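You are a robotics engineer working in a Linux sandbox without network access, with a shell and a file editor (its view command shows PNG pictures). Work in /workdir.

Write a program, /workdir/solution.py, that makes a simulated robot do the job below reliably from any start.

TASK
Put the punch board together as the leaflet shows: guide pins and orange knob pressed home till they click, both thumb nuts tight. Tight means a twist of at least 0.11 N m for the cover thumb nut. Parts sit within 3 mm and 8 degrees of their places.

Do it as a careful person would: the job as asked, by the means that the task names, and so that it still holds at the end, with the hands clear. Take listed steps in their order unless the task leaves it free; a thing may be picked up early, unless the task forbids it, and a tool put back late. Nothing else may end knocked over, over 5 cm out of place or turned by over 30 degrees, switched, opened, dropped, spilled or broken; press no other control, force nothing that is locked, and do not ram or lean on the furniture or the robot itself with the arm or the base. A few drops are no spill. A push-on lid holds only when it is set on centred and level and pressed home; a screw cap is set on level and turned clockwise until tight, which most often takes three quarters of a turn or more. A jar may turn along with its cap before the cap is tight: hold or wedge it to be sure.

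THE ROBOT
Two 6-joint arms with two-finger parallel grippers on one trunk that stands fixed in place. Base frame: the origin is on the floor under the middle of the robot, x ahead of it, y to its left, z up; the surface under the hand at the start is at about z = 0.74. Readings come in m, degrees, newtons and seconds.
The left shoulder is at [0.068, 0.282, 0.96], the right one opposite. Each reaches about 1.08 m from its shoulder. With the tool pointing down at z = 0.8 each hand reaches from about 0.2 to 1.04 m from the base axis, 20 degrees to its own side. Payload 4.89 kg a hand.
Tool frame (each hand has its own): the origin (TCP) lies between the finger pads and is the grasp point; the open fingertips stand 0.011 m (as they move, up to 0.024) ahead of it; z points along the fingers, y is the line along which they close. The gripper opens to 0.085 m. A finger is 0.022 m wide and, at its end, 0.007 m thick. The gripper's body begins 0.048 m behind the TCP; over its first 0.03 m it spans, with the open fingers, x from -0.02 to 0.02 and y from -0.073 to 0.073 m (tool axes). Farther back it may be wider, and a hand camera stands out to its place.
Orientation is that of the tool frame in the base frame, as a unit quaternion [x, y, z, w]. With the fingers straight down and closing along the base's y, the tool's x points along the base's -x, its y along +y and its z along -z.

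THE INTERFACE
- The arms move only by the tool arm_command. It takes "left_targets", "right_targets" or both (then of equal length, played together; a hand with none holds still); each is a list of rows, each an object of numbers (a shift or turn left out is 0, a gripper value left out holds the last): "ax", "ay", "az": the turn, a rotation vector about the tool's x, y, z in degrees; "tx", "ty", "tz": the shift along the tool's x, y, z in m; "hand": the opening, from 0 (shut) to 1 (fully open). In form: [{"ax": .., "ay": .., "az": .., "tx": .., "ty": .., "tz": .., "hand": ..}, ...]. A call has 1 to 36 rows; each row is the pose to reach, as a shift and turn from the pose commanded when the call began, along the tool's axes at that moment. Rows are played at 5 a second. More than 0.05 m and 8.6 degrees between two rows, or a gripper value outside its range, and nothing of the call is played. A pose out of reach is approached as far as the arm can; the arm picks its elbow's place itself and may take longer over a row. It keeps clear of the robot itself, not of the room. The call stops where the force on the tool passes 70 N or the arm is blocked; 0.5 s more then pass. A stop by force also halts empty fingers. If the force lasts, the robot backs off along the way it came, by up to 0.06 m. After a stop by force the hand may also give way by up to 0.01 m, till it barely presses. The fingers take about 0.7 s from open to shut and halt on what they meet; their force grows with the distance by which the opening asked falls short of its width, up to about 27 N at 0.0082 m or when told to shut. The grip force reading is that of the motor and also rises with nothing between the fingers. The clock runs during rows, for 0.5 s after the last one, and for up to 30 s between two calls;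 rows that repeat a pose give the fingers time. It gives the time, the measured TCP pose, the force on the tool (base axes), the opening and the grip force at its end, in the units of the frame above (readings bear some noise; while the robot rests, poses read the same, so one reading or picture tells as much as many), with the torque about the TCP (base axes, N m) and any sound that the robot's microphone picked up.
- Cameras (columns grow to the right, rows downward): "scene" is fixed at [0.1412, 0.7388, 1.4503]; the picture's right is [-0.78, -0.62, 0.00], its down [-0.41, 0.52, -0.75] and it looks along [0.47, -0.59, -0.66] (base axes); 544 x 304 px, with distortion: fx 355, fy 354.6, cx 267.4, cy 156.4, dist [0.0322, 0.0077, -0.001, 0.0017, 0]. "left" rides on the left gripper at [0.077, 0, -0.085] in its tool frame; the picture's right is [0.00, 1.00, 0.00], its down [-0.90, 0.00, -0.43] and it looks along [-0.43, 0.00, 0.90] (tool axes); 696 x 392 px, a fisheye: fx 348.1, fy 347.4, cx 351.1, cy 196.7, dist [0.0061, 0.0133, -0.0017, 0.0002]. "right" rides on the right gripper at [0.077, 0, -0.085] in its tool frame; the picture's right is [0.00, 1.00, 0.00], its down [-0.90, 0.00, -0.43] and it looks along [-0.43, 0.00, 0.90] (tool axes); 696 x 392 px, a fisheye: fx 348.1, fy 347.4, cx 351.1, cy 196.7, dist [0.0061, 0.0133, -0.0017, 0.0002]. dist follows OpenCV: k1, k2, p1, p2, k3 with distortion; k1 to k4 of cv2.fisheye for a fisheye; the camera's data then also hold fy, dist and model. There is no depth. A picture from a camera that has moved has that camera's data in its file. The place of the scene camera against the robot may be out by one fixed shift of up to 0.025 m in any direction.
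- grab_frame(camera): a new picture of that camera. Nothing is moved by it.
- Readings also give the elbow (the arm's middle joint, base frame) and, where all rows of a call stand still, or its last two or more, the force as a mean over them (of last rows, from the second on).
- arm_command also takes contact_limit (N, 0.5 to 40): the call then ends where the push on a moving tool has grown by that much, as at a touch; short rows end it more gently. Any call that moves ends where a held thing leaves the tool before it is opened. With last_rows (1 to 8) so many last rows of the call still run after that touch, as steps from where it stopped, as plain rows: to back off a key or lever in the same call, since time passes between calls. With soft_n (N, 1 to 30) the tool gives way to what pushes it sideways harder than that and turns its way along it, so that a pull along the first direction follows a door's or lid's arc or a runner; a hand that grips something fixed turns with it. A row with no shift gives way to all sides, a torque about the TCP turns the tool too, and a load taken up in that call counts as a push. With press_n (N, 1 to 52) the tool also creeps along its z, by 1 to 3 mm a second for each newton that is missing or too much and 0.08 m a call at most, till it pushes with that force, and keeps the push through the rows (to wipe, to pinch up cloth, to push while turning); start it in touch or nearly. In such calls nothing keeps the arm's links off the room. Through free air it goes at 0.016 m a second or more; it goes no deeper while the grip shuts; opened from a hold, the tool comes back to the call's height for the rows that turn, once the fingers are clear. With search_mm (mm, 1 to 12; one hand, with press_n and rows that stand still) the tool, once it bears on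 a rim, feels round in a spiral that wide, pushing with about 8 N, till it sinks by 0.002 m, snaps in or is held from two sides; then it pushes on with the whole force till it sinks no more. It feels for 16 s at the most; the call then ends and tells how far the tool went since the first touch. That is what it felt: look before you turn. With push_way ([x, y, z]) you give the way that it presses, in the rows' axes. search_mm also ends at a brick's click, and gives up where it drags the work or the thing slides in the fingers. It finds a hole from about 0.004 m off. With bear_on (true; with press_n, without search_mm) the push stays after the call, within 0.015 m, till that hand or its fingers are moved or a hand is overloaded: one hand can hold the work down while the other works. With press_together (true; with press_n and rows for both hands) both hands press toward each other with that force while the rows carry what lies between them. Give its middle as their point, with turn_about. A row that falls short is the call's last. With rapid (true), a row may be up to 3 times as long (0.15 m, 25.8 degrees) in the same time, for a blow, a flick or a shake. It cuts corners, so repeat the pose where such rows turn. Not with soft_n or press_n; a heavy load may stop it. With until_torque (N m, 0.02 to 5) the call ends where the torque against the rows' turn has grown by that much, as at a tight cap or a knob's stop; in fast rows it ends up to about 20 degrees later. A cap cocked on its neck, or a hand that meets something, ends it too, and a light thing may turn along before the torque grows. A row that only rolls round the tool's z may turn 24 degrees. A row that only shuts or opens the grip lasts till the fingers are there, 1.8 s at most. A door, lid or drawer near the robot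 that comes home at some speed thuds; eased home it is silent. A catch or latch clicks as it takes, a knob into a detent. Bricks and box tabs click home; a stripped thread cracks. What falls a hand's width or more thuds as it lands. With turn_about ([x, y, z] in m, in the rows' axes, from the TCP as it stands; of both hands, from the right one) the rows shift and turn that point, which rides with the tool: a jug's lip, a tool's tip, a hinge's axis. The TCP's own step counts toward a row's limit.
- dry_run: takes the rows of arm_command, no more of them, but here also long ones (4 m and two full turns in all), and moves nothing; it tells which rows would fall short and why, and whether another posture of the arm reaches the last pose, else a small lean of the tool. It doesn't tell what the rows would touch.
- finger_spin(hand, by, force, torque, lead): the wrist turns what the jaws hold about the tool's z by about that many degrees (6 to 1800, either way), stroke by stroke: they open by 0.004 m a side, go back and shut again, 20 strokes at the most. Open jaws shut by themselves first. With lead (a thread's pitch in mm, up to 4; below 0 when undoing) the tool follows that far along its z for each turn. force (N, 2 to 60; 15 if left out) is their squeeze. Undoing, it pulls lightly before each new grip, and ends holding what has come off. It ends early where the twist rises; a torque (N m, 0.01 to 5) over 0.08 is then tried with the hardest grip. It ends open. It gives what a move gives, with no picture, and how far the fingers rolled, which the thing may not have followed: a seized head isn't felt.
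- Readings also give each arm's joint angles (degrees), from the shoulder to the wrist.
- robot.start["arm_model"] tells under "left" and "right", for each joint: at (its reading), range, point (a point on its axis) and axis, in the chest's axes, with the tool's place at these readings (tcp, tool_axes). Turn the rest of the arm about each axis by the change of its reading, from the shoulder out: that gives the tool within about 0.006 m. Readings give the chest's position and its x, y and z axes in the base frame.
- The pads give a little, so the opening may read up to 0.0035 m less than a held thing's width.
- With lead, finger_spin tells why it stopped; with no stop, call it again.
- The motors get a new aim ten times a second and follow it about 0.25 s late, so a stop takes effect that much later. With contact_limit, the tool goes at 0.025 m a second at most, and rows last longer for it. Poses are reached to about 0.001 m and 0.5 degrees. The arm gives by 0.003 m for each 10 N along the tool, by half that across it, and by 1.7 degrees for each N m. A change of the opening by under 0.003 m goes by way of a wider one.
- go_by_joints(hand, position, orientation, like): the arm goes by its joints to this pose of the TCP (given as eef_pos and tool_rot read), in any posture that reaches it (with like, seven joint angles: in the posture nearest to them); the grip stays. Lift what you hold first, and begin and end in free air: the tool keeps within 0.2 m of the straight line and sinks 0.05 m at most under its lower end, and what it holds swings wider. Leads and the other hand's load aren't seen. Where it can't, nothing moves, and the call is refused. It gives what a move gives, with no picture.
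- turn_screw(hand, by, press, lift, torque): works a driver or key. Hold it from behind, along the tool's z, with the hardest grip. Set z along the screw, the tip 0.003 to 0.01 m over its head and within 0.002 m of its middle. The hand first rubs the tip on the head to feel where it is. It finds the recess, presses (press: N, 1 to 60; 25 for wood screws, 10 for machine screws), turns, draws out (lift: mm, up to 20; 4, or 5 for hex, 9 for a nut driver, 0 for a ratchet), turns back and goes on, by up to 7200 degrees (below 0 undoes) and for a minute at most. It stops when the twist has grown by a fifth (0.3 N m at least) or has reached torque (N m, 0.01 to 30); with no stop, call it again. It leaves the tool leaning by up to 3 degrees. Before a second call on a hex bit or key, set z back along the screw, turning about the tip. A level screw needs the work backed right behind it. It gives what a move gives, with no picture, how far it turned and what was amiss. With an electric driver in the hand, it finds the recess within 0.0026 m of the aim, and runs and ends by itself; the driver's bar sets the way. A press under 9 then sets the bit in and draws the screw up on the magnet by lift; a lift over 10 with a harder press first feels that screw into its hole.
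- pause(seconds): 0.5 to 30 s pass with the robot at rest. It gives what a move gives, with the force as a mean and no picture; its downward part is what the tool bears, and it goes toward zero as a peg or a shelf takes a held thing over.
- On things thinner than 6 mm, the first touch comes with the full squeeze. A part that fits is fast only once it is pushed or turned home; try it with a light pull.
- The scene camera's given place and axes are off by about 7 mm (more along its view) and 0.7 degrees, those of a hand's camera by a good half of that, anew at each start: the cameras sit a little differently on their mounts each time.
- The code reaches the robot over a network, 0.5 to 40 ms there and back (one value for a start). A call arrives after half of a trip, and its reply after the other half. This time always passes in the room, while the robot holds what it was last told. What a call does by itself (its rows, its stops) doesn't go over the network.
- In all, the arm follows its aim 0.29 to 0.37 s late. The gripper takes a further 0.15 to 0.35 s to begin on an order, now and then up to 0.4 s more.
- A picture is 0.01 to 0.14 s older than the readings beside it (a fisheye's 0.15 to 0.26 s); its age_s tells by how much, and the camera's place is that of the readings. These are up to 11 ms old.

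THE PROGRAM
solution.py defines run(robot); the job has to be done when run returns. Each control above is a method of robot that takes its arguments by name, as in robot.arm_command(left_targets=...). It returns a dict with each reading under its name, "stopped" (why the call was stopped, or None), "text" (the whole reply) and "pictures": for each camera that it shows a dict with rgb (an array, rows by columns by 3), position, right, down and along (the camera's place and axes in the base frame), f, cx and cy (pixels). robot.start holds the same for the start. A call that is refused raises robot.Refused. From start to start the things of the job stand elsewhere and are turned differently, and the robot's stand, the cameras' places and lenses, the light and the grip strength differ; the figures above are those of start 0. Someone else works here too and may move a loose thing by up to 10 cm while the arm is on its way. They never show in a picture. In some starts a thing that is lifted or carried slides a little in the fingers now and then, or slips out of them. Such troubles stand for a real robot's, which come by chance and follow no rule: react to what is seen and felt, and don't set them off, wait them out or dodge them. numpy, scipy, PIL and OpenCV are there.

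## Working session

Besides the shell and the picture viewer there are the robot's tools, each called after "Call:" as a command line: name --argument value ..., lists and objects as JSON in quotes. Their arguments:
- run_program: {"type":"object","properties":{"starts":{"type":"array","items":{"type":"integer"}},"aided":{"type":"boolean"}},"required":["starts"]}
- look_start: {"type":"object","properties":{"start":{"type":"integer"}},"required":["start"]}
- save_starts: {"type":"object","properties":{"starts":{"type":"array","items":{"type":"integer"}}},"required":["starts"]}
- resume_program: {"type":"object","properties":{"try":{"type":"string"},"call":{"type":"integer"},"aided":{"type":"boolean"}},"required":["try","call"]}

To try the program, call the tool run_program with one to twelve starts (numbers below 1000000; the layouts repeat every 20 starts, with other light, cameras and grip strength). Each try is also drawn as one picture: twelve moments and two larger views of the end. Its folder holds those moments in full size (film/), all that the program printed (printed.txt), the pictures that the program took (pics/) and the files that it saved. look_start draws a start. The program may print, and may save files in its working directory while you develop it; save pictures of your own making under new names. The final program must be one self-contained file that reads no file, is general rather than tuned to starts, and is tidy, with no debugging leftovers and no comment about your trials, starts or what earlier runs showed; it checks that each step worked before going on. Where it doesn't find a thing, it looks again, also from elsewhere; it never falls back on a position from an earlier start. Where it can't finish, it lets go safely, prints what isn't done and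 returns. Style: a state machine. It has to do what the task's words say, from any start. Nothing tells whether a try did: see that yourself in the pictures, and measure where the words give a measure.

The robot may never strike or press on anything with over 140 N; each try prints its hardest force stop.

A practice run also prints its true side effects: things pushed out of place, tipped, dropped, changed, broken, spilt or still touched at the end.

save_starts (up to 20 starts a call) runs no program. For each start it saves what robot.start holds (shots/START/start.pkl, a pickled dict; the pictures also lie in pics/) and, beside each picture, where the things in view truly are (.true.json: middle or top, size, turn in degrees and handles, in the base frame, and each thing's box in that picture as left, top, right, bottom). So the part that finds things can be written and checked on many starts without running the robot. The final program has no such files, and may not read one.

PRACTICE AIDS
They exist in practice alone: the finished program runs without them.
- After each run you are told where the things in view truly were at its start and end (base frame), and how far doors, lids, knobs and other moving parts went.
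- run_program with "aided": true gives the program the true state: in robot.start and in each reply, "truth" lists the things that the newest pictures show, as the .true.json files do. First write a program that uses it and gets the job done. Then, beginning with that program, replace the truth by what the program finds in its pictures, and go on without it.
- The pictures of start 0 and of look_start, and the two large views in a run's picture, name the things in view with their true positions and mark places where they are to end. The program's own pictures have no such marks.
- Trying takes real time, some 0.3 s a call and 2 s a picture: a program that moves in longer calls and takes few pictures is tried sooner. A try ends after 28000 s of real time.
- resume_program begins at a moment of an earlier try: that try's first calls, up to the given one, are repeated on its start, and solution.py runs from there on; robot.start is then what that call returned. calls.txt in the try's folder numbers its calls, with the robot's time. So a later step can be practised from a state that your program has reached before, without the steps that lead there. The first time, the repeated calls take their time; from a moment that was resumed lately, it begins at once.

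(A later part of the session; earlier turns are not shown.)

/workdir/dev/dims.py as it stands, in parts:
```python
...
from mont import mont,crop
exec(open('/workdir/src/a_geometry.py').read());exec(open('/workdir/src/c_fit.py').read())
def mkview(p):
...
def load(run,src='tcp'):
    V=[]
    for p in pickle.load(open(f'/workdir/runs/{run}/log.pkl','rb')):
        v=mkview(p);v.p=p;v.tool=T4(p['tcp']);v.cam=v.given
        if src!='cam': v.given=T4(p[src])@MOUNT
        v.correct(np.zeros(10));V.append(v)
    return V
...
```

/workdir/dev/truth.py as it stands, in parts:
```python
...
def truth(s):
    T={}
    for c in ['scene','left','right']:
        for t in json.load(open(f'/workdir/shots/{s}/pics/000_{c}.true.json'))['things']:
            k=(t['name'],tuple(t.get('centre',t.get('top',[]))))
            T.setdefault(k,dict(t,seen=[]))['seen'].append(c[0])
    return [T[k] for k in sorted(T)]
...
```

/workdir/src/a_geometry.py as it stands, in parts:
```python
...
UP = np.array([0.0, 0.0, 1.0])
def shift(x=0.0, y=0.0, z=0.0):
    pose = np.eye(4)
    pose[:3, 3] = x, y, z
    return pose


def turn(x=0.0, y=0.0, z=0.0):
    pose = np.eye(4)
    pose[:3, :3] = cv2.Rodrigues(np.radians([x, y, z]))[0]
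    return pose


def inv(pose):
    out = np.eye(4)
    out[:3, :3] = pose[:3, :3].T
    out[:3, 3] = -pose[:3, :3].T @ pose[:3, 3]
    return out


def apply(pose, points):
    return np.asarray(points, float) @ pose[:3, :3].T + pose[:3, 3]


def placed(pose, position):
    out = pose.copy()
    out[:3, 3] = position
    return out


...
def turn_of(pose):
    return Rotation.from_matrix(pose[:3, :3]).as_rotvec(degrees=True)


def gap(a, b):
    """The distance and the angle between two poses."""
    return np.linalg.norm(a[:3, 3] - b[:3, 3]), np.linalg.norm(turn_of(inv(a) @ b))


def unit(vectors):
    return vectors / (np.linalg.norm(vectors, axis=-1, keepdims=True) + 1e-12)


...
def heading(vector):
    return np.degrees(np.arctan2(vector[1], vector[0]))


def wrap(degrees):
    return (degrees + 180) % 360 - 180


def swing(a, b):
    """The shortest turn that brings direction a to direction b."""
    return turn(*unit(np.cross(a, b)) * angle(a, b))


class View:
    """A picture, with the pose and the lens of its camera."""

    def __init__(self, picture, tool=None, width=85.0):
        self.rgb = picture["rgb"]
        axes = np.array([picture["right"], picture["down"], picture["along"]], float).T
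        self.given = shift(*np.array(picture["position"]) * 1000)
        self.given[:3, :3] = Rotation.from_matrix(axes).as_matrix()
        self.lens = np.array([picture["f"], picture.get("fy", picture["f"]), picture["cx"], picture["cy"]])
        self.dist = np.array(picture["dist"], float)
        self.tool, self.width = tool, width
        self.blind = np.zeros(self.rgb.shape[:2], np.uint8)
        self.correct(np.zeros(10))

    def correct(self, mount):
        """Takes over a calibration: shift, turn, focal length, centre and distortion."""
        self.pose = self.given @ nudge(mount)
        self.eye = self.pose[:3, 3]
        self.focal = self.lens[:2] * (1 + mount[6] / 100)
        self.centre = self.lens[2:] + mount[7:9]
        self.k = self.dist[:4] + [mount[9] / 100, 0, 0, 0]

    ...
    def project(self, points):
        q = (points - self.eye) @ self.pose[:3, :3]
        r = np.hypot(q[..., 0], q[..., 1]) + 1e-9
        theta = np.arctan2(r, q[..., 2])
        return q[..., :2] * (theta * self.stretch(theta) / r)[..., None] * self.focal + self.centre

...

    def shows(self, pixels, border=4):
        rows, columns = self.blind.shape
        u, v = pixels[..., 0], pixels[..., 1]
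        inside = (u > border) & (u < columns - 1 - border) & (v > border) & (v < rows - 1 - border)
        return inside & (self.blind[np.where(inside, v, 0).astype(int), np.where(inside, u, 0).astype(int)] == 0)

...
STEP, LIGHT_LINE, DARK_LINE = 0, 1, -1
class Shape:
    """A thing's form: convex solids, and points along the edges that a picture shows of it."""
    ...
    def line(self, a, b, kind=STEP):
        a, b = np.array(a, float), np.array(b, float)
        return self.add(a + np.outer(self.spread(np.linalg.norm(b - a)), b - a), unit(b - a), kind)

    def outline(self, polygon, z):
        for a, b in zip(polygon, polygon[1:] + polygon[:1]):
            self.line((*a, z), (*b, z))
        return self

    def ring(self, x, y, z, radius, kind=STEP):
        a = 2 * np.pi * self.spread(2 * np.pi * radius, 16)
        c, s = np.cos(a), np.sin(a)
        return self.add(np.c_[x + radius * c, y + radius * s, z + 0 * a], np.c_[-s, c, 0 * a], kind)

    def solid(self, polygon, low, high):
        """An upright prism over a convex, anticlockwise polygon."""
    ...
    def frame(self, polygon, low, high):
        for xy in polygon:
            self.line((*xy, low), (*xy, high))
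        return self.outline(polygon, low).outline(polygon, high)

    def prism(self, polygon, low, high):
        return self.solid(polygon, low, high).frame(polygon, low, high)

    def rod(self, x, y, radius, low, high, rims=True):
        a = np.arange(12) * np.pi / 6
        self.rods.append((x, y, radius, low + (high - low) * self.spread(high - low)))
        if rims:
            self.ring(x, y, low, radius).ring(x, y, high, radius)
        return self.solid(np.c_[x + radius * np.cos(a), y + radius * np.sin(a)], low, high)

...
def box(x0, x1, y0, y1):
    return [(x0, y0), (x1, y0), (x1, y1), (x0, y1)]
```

View /workdir/tmp/a.png

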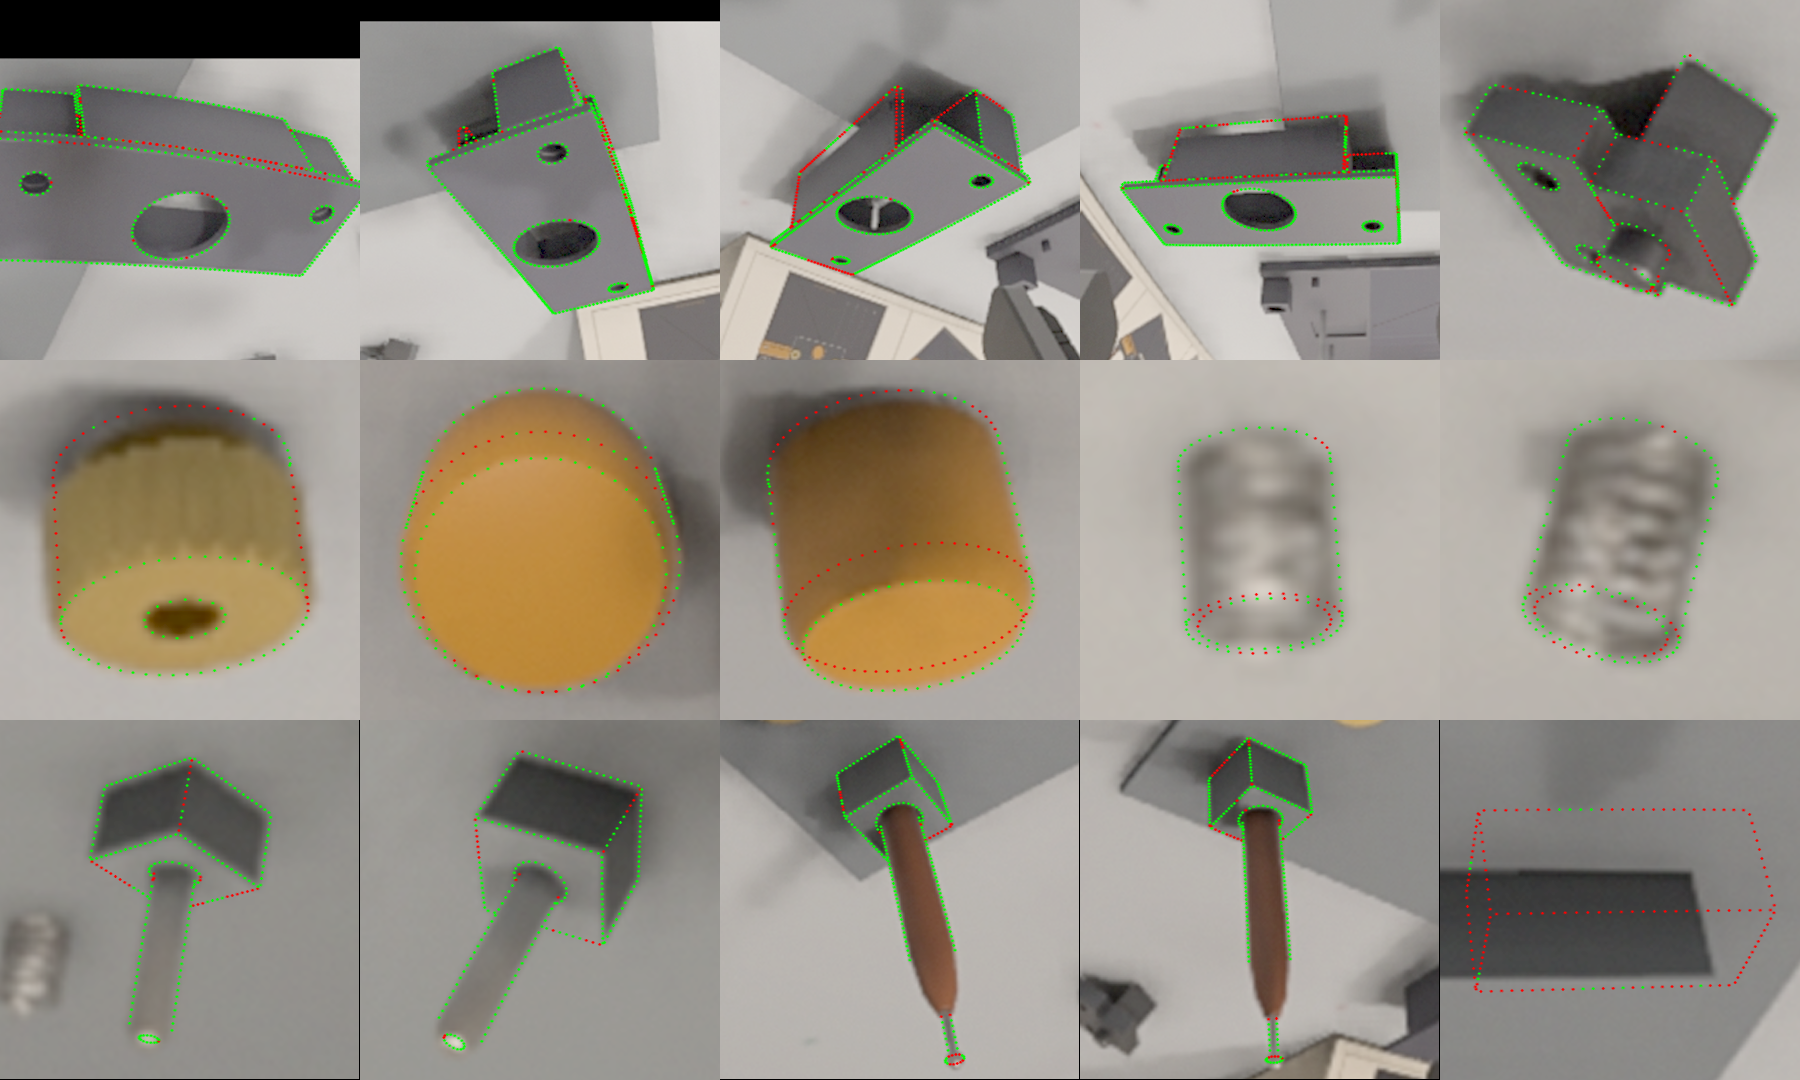

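View /workdir/tmp/b.png

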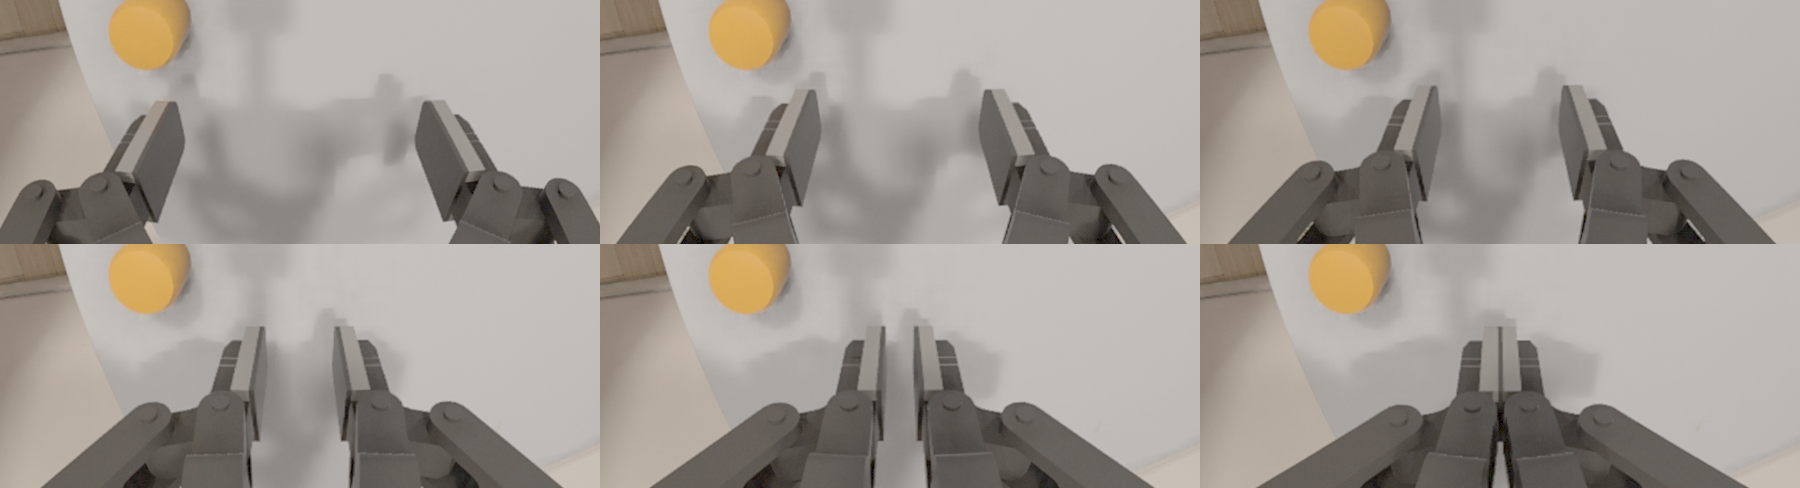

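```bash
cd /workdir; cat > src/b_shapes.py <<'E'
# ---------------------------------------------------------------- the things of the job

TABLE = 740.0
DOWN = turn(y=180)
CAMERA = shift(77, 0, -85) @ turn(y=-25.5) @ turn(z=90)


def base_shape():
    plate, pocket = box(-129.8, 129.8, -93.9, 93.9), box(-25, 25, 18.9, 68.9)
    s = Shape(3).solid(plate, 0, 4.6).frame(plate, 0, 10).outline(pocket, 10).outline(pocket, 4.6)
    for side in (box(-129.8, -25, -93.9, 93.9), box(25, 129.8, -93.9, 93.9),
                 box(-26, 26, -93.9, 18.9), box(-26, 26, 68.9, 93.9)):
        s.solid(side, 0, 10)
    for x in (-50, 50):
        s.rod(x, 55, 3, 10, 62, False).ring(x, 55, 10, 3).ring(x, 55, 64, 1.4)
    for x in (-117, 117):
        s.rod(x, 55, 3, 10, 16, False).ring(x, 55, 10, 3)
    for x in -25.4 * np.arange(1, 5):
        s.line((x, -64, 10), (x, 13, 10), LIGHT_LINE).ring(x, -71.1, 10, 3.9, LIGHT_LINE)
    s.line((8, 12, 10), (94, -74, 10), DARK_LINE).line((-129, 16, 10), (129, 16, 10))
    return s.prism(box(102.2, 121.8, 73.2, 92.8), 10, 32).ring(112, 83, 32, 7.2)


def die_shape():
    plate, block = box(-23.9, 23.9, -23.9, 23.9), box(-23.9, 23.9, -2, 23.9)
    s = Shape().solid(plate, 0, 4.9).solid(block, 0, 14.8)
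    s.outline(plate, 0.5).outline(box(-23.9, 23.9, -23.9, -2), 4.9).outline(block, 14.8)
    for side in (-1, 1):
        for y, low, high in ((-23.9, 0.5, 4.9), (-2, 4.9, 14.8), (23.9, 0.5, 14.8)):
            s.line((23.9 * side, y, low), (23.9 * side, y, high))
        s.ring(13 * side, 10.9, 14.8, 3.5).line((0, -17.3, 4.9), (14.2 * side, -2, 4.9))
    return s


def punch_shape():
    s = Shape().prism(box(-22, 22, -10.6, 11), 19.1, 29).prism(box(-15, 15, -27.8, -10.6), 19.1, 29)
    s.prism([(0, -26.8), (12.9, -13.4), (-12.9, -13.4)], 0, 19.1).rod(0, -14.9, 5, 29, 35.4)
    return s.ring(-13, 0, 29, 3.7).ring(13, 0, 29, 3.7)


def cover_shape():
    s = Shape(2).prism(box(-62, 62, -25.9, 25.9), 30, 33.3).ring(0, -4.9, 33.3, 16.7)
    s.prism(box(-38, 38, 23, 25.9), 0.9, 30).prism(box(-38, 38, -25.9, -23), 0.9, 30)
    for x in (-50, 50):
        s.prism(box(x - 11.7, x + 11.7, -1.7, 21.7), 0, 30).ring(x, 10, 33.3, 4.55)
    return s


def leaflet_shape():
    s = Shape(6).solid(box(-210, 210, 0, 300), -2, 0).outline(box(-210, 210, 0, 300), 0)
    for y in (8, 95, 182, 269):
        s.line((-201.5, y, 0), (201.5, y, 0), DARK_LINE)
    for x, low in ((-201.5, 8), (-100.7, 8), (0, 95), (100.7, 95), (201.5, 8)):
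        s.line((x, low, 0), (x, 269, 0), DARK_LINE)
    return s


def board_shape(*blocks):
    s = Shape(4).prism(box(-130, 130, -120, 120), 0, 6)
    for x, y, half_x, half_y, top in blocks:
        s.prism(box(x - half_x, x + half_x, y - half_y, y + half_y), 6, top)
    return s


def fingertips(width):
    """How far the fingertips stand ahead of the TCP."""
    return np.sqrt(57.15 ** 2 - (width / 2 - 5.7) ** 2) - 32.8


def finger_shape(width):
    s, y, tip = Shape(4), width / 2, fingertips(width)
    for half, inner, outer, low, high in ((11, y, y + 7.5, tip - 38, tip), (7.5, y + 7, y + 14, tip - 42, tip - 7),
                                          (19.5, y, y + 32, tip - 58, tip - 42),
                                          (19.5, 0.6 * y, min(73, y + 48), -60, tip - 55)):
        s.prism(box(-half, half, inner, outer), low, high).prism(box(-half, half, -outer, -inner), low, high)
    return s


PALM = (Shape(12).prism(box(-20, 20, -73, 73), -78, -48).prism(box(-38, 38, -60, 60), -145, -78)
        .prism(box(30, 100, -24, 24), -125, -72).rod(0, 0, 48, -300, -145))


E
cat > src/d_arm.py <<'E'
# ---------------------------------------------------------------- an arm

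class Arm:
    """One arm with its gripper and its camera."""

    def __init__(self, robot, side):
        self.robot, self.side = robot, side
        self.sign = 1 if side == "left" else -1
        self.shoulder = 1000 * (np.array(robot.start["arm_model"][side]["point"][0]) + robot.start["chest position"])
        self.mount = np.zeros(10)
        self.note(robot.start)

    def note(self, reply):
        self.tool = shift(*np.array(reply[self.side + "_eef_pos"]) * 1000)
        self.tool[:3, :3] = Rotation.from_quat(reply[self.side + "_tool_rot"]).as_matrix()
        self.width = 1000 * reply[self.side + "_width"]
        self.force = np.array(reply.get(self.side + "_mean force", reply[self.side + "_force"]))
        return reply

    def posture(self, tool):
        """How far the arm must stretch for a pose, its pan, its wrist's roll and its wrist's joints."""
        wrist = apply(tool, [0, 0, -242])
        out = wrist - self.shoulder
        pan = heading(out) + self.sign * np.degrees(np.arcsin(134 / max(134, np.hypot(*out[:2]))))
        across = turn(z=pan)[:3, 1]
        ahead = unit(np.cross(tool[:3, 2], across))
        inner = wrist - 100 * ahead
        outer = inner + self.sign * 134 * across
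        roll = np.degrees(np.arctan2(-ahead @ tool[:3, 1], -ahead @ tool[:3, 0]))
        return np.linalg.norm(outer - self.shoulder), pan, roll, np.array([inner, outer])

    def reaches(self, tool):
        stretch, _, roll, joints = self.posture(tool)
        ahead = np.hypot(*(joints[1] - self.shoulder)[:2])
        return stretch < 800 and ahead > 190 and abs(roll) < 168 and joints[0, 2] > TABLE + 85

    def lean_and_yaw(self, tool):
        """A pose's turn as a lean and a yaw, counted so that the wrist never has to pass its stop."""
        lean = swing(-UP, tool[:3, 2])
        _, pan, roll, _ = self.posture(tool)
        yaw = heading(-(inv(lean) @ tool)[:3, 0])
        return np.r_[turn_of(lean)[:2], pan + roll + wrap(yaw - pan - roll)]

    def path(self, start, goal, step):
        a, b = (np.r_[pose[:3, 3], self.lean_and_yaw(pose)] for pose in (start, goal))
        count = int(max(np.linalg.norm((b - a)[:3]) / step, np.linalg.norm((b - a)[3:]) / 6.5)) + 1
        strides = np.r_[0.4, np.ones(count - 1), 0.5, 0.2] if step > 5 else np.ones(count)
        between = a + np.outer(np.cumsum(strides) / strides.sum(), b - a)
        return [shift(*v[:3]) @ turn(v[3], v[4]) @ turn(z=v[5]) @ DOWN for v in between]

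    def play(self, poses, width=None, **options):
        for chunk in np.array_split(poses, (len(poses) + 35) // 36):
            rows = []
            for pose in chunk:
                step = inv(self.tool) @ pose
                row = dict(zip(("tx", "ty", "tz", "ax", "ay", "az"), np.r_[step[:3, 3] / 1000, turn_of(step)].tolist()))
                rows.append(row if width is None else dict(row, hand=float(np.clip(width / 85, 0, 1))))
            reply = self.note(self.robot.arm_command(**{self.side + "_targets": rows}, **options))
            if reply["stopped"]:
                break
        return reply

    def move(self, *goals, step=42, rest=1, width=None, **options):
        """Goes through the goals in straight lines, step mm a row, and rests for some rows."""
        poses = [self.tool]
        for goal in goals:
            poses += self.path(poses[-1], goal, step)
        return self.play(poses[1:] + poses[-1:] * rest, width, **options)

    def grip(self, width):
        return self.move(rest=3, width=width)

    def view(self, picture=None):
        picture = picture or self.robot.grab_frame(camera=self.side)["pictures"][self.side]
        view = View(picture, self.tool @ CAMERA)
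        view.side, view.tool = self.side, self.tool
        view.correct(self.mount)
        view.mask(finger_shape(self.width), self.tool, 5 if self.mount.any() else 25)
        return view


def viewpoint(target, distance, yaw, pitch=0.0, roll=0.0, offset=8.0):
    """The tool pose that shows the target offset degrees above the middle of the picture."""
    tool = turn(z=yaw) @ turn(y=-pitch) @ turn(x=roll) @ DOWN
    return placed(tool, target - apply(tool @ CAMERA @ turn(x=offset), [0, 0, distance]))


E
python3 - <<'E'
s=open('/workdir/src/a_geometry.py').read()
a=s.index("    def __init__(self, picture, tool=None");b=s.index("        self.lens =")
s=s[:a]+'''    def __init__(self, picture, camera):
        self.rgb, self.given = picture["rgb"], camera
'''+s[b:]
s=s.replace("        self.tool, self.width = tool, width\n","")
s=s.replace("    def shows(self",'''    def mask(self, shape, pose, border):
        """Marks the part of the picture that a shape covers as blind."""
        for corners in shape.corners:
            points = ((corners[:, None] + corners) / 2).reshape(-1, 3)
            hull = cv2.convexHull(np.round(self.project(apply(pose, points))).astype(np.int32))
            cv2.fillConvexPoly(self.blind, hull, 1)
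            cv2.polylines(self.blind, [hull], True, 1, border)

    def shows(self''')
open('/workdir/src/a_geometry.py','w').write(s)
E
cat src/a_geometry.py src/b_shapes.py src/c_fit.py src/d_arm.py > solution.py; cat >> solution.py <<'E'
import pickle,time
def run(robot):
    t0=time.time();log=[];truth={}
    def tr(r):
        for t in r.get('truth',[]): truth[(t['name'],tuple(t['centre']))]=t
    tr(robot.start)
    B=[t for t in truth.values() if t['name']=='punch board base'][0];c=np.array([*B['centre'][:2],.75])*1000
    arms=[Arm(robot,'right'),Arm(robot,'left')]
    def snap(a,tag,pic=None):
        v=a.view(pic);v.tag=tag;v.width=a.width;log.append(v.__dict__)
    def go(a,T):
        if not a.reaches(T): print('skip',a.side,T[:3,3].round(),a.posture(T)[:3]);return False
        r=a.move(T,rest=2);tr(r);d=gap(T,a.tool);E.append(np.r_[(a.tool-T)[:3,3],turn_of(a.tool@inv(T))])
        if d[0]>2 or r['stopped']: print('short',d,r['stopped'],a.posture(T)[:3],r[a.side+'_joint angles'])
        return True
    E=[]
    for a in arms: snap(a,'start',robot.start['pictures'][a.side])
    go(arms[1],shift(480,450,1000)@DOWN)
    for a in arms:
        xs=[(610,-20),(760,-15),(min(c[0]+190,915),5)]
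        for y in (470,270,70):
            for x,p in xs:
                if go(a,shift(x,c[1]*.5+y*a.sign,930)@turn(y=-p)@DOWN): snap(a,'survey')
            xs=xs[::-1]
        y0=heading(c-a.shoulder)
        for yaw,pitch,roll,d in [(0,20,0,250),(-70,0,0,230),(-140,0,0,270),(0,0,22,250),(0,-12,0,300),(0,0,-22,250),(70,0,0,270),(140,0,0,230)]:
            if go(a,viewpoint(c,d,y0+yaw,pitch,roll)): snap(a,'cal')
        go(a,shift(480,450*a.sign,1000)@DOWN)
    print(np.std(E,0).round(2),np.mean(E,0).round(2),round(time.time()-t0),time.strftime('%X'))
    pickle.dump((log,list(truth.values())),open('survey.pkl','wb'))
E
python3 - <<'E'
import sys,pickle;sys.path.insert(0,'/workdir')
from solution import *
class R: start=pickle.load(open('/workdir/shots/0/start.pkl','rb'))
for p in pickle.load(open('/workdir/runs/005_start9/log.pkl','rb'))[::4]:
    a=Arm(R,p['hand']);T=shift(*p['tcp'][0]*1000);T[:3,:3]=p['tcp'][1];q=p['q']
    print(p['hand'],np.round(a.posture(T)[:3],1),q[0],q[6],round(np.sqrt(425**2+392**2+2*425*392*np.cos(np.radians(q[3])))),a.lean_and_yaw(T).round(), max(gap(u,v)[1] for P in [a.path(a.tool,T,42)] for u,v in zip(P,P[1:])).round(1))
print(CAMERA.round(3))
E
```

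```text
right [815.9  12.2 -11.3] 12.2 11.3 816 [ 0. 21.  0.] 3.0
right [651.   15.5  54.5] 15.5 -54.3 651 [-0. -3. 70.] 6.3
right [652.9  19.7 -89.6] 19.6 89.7 653 [ -9.  -7. -70.] 6.4
right [303.6   2.7  53.2] 2.8 -53.1 304 [ 26. -18.  61.] 6.2
right [381.1 -20.6  90.4] -20.6 -90.4 381 [ 28. -14.  71.] 6.4
right [624.4 -17.  103.6] -17.0 -103.6 625 [30. -6. 86.] 6.0
right [700.9  -7.  -45.6] -7.0 45.6 701 [-25. -20. -57.] 5.4
right [442.7 -35.5 -58.5] -35.5 58.5 442 [  0.  -4. -94.] 6.2
right [442.7 -35.5 -58.5] -35.5 58.5 442 [  0.  -4. -94.] 6.2
left [775.3 -30.8  33.3] 30.8 33.3 775 [25. -1.  0.] 2.5
left [654.5 -11.2  80.6] 11.2 80.6 654 [-19.   1.  69.] 6.4
left [ 638.4  -25.6 -114.7] 25.5 -114.8 638 [   6.  -14. -139.] 6.3
left [276.9  22.6 -37.4] -22.7 -37.4 277 [-11. -34. -21.] 5.8
[[  0.     -0.903  -0.431  77.   ]
 [  1.      0.      0.      0.   ]
 [  0.     -0.431   0.903 -85.   ]
 [  0.      0.      0.      1.   ]]
```

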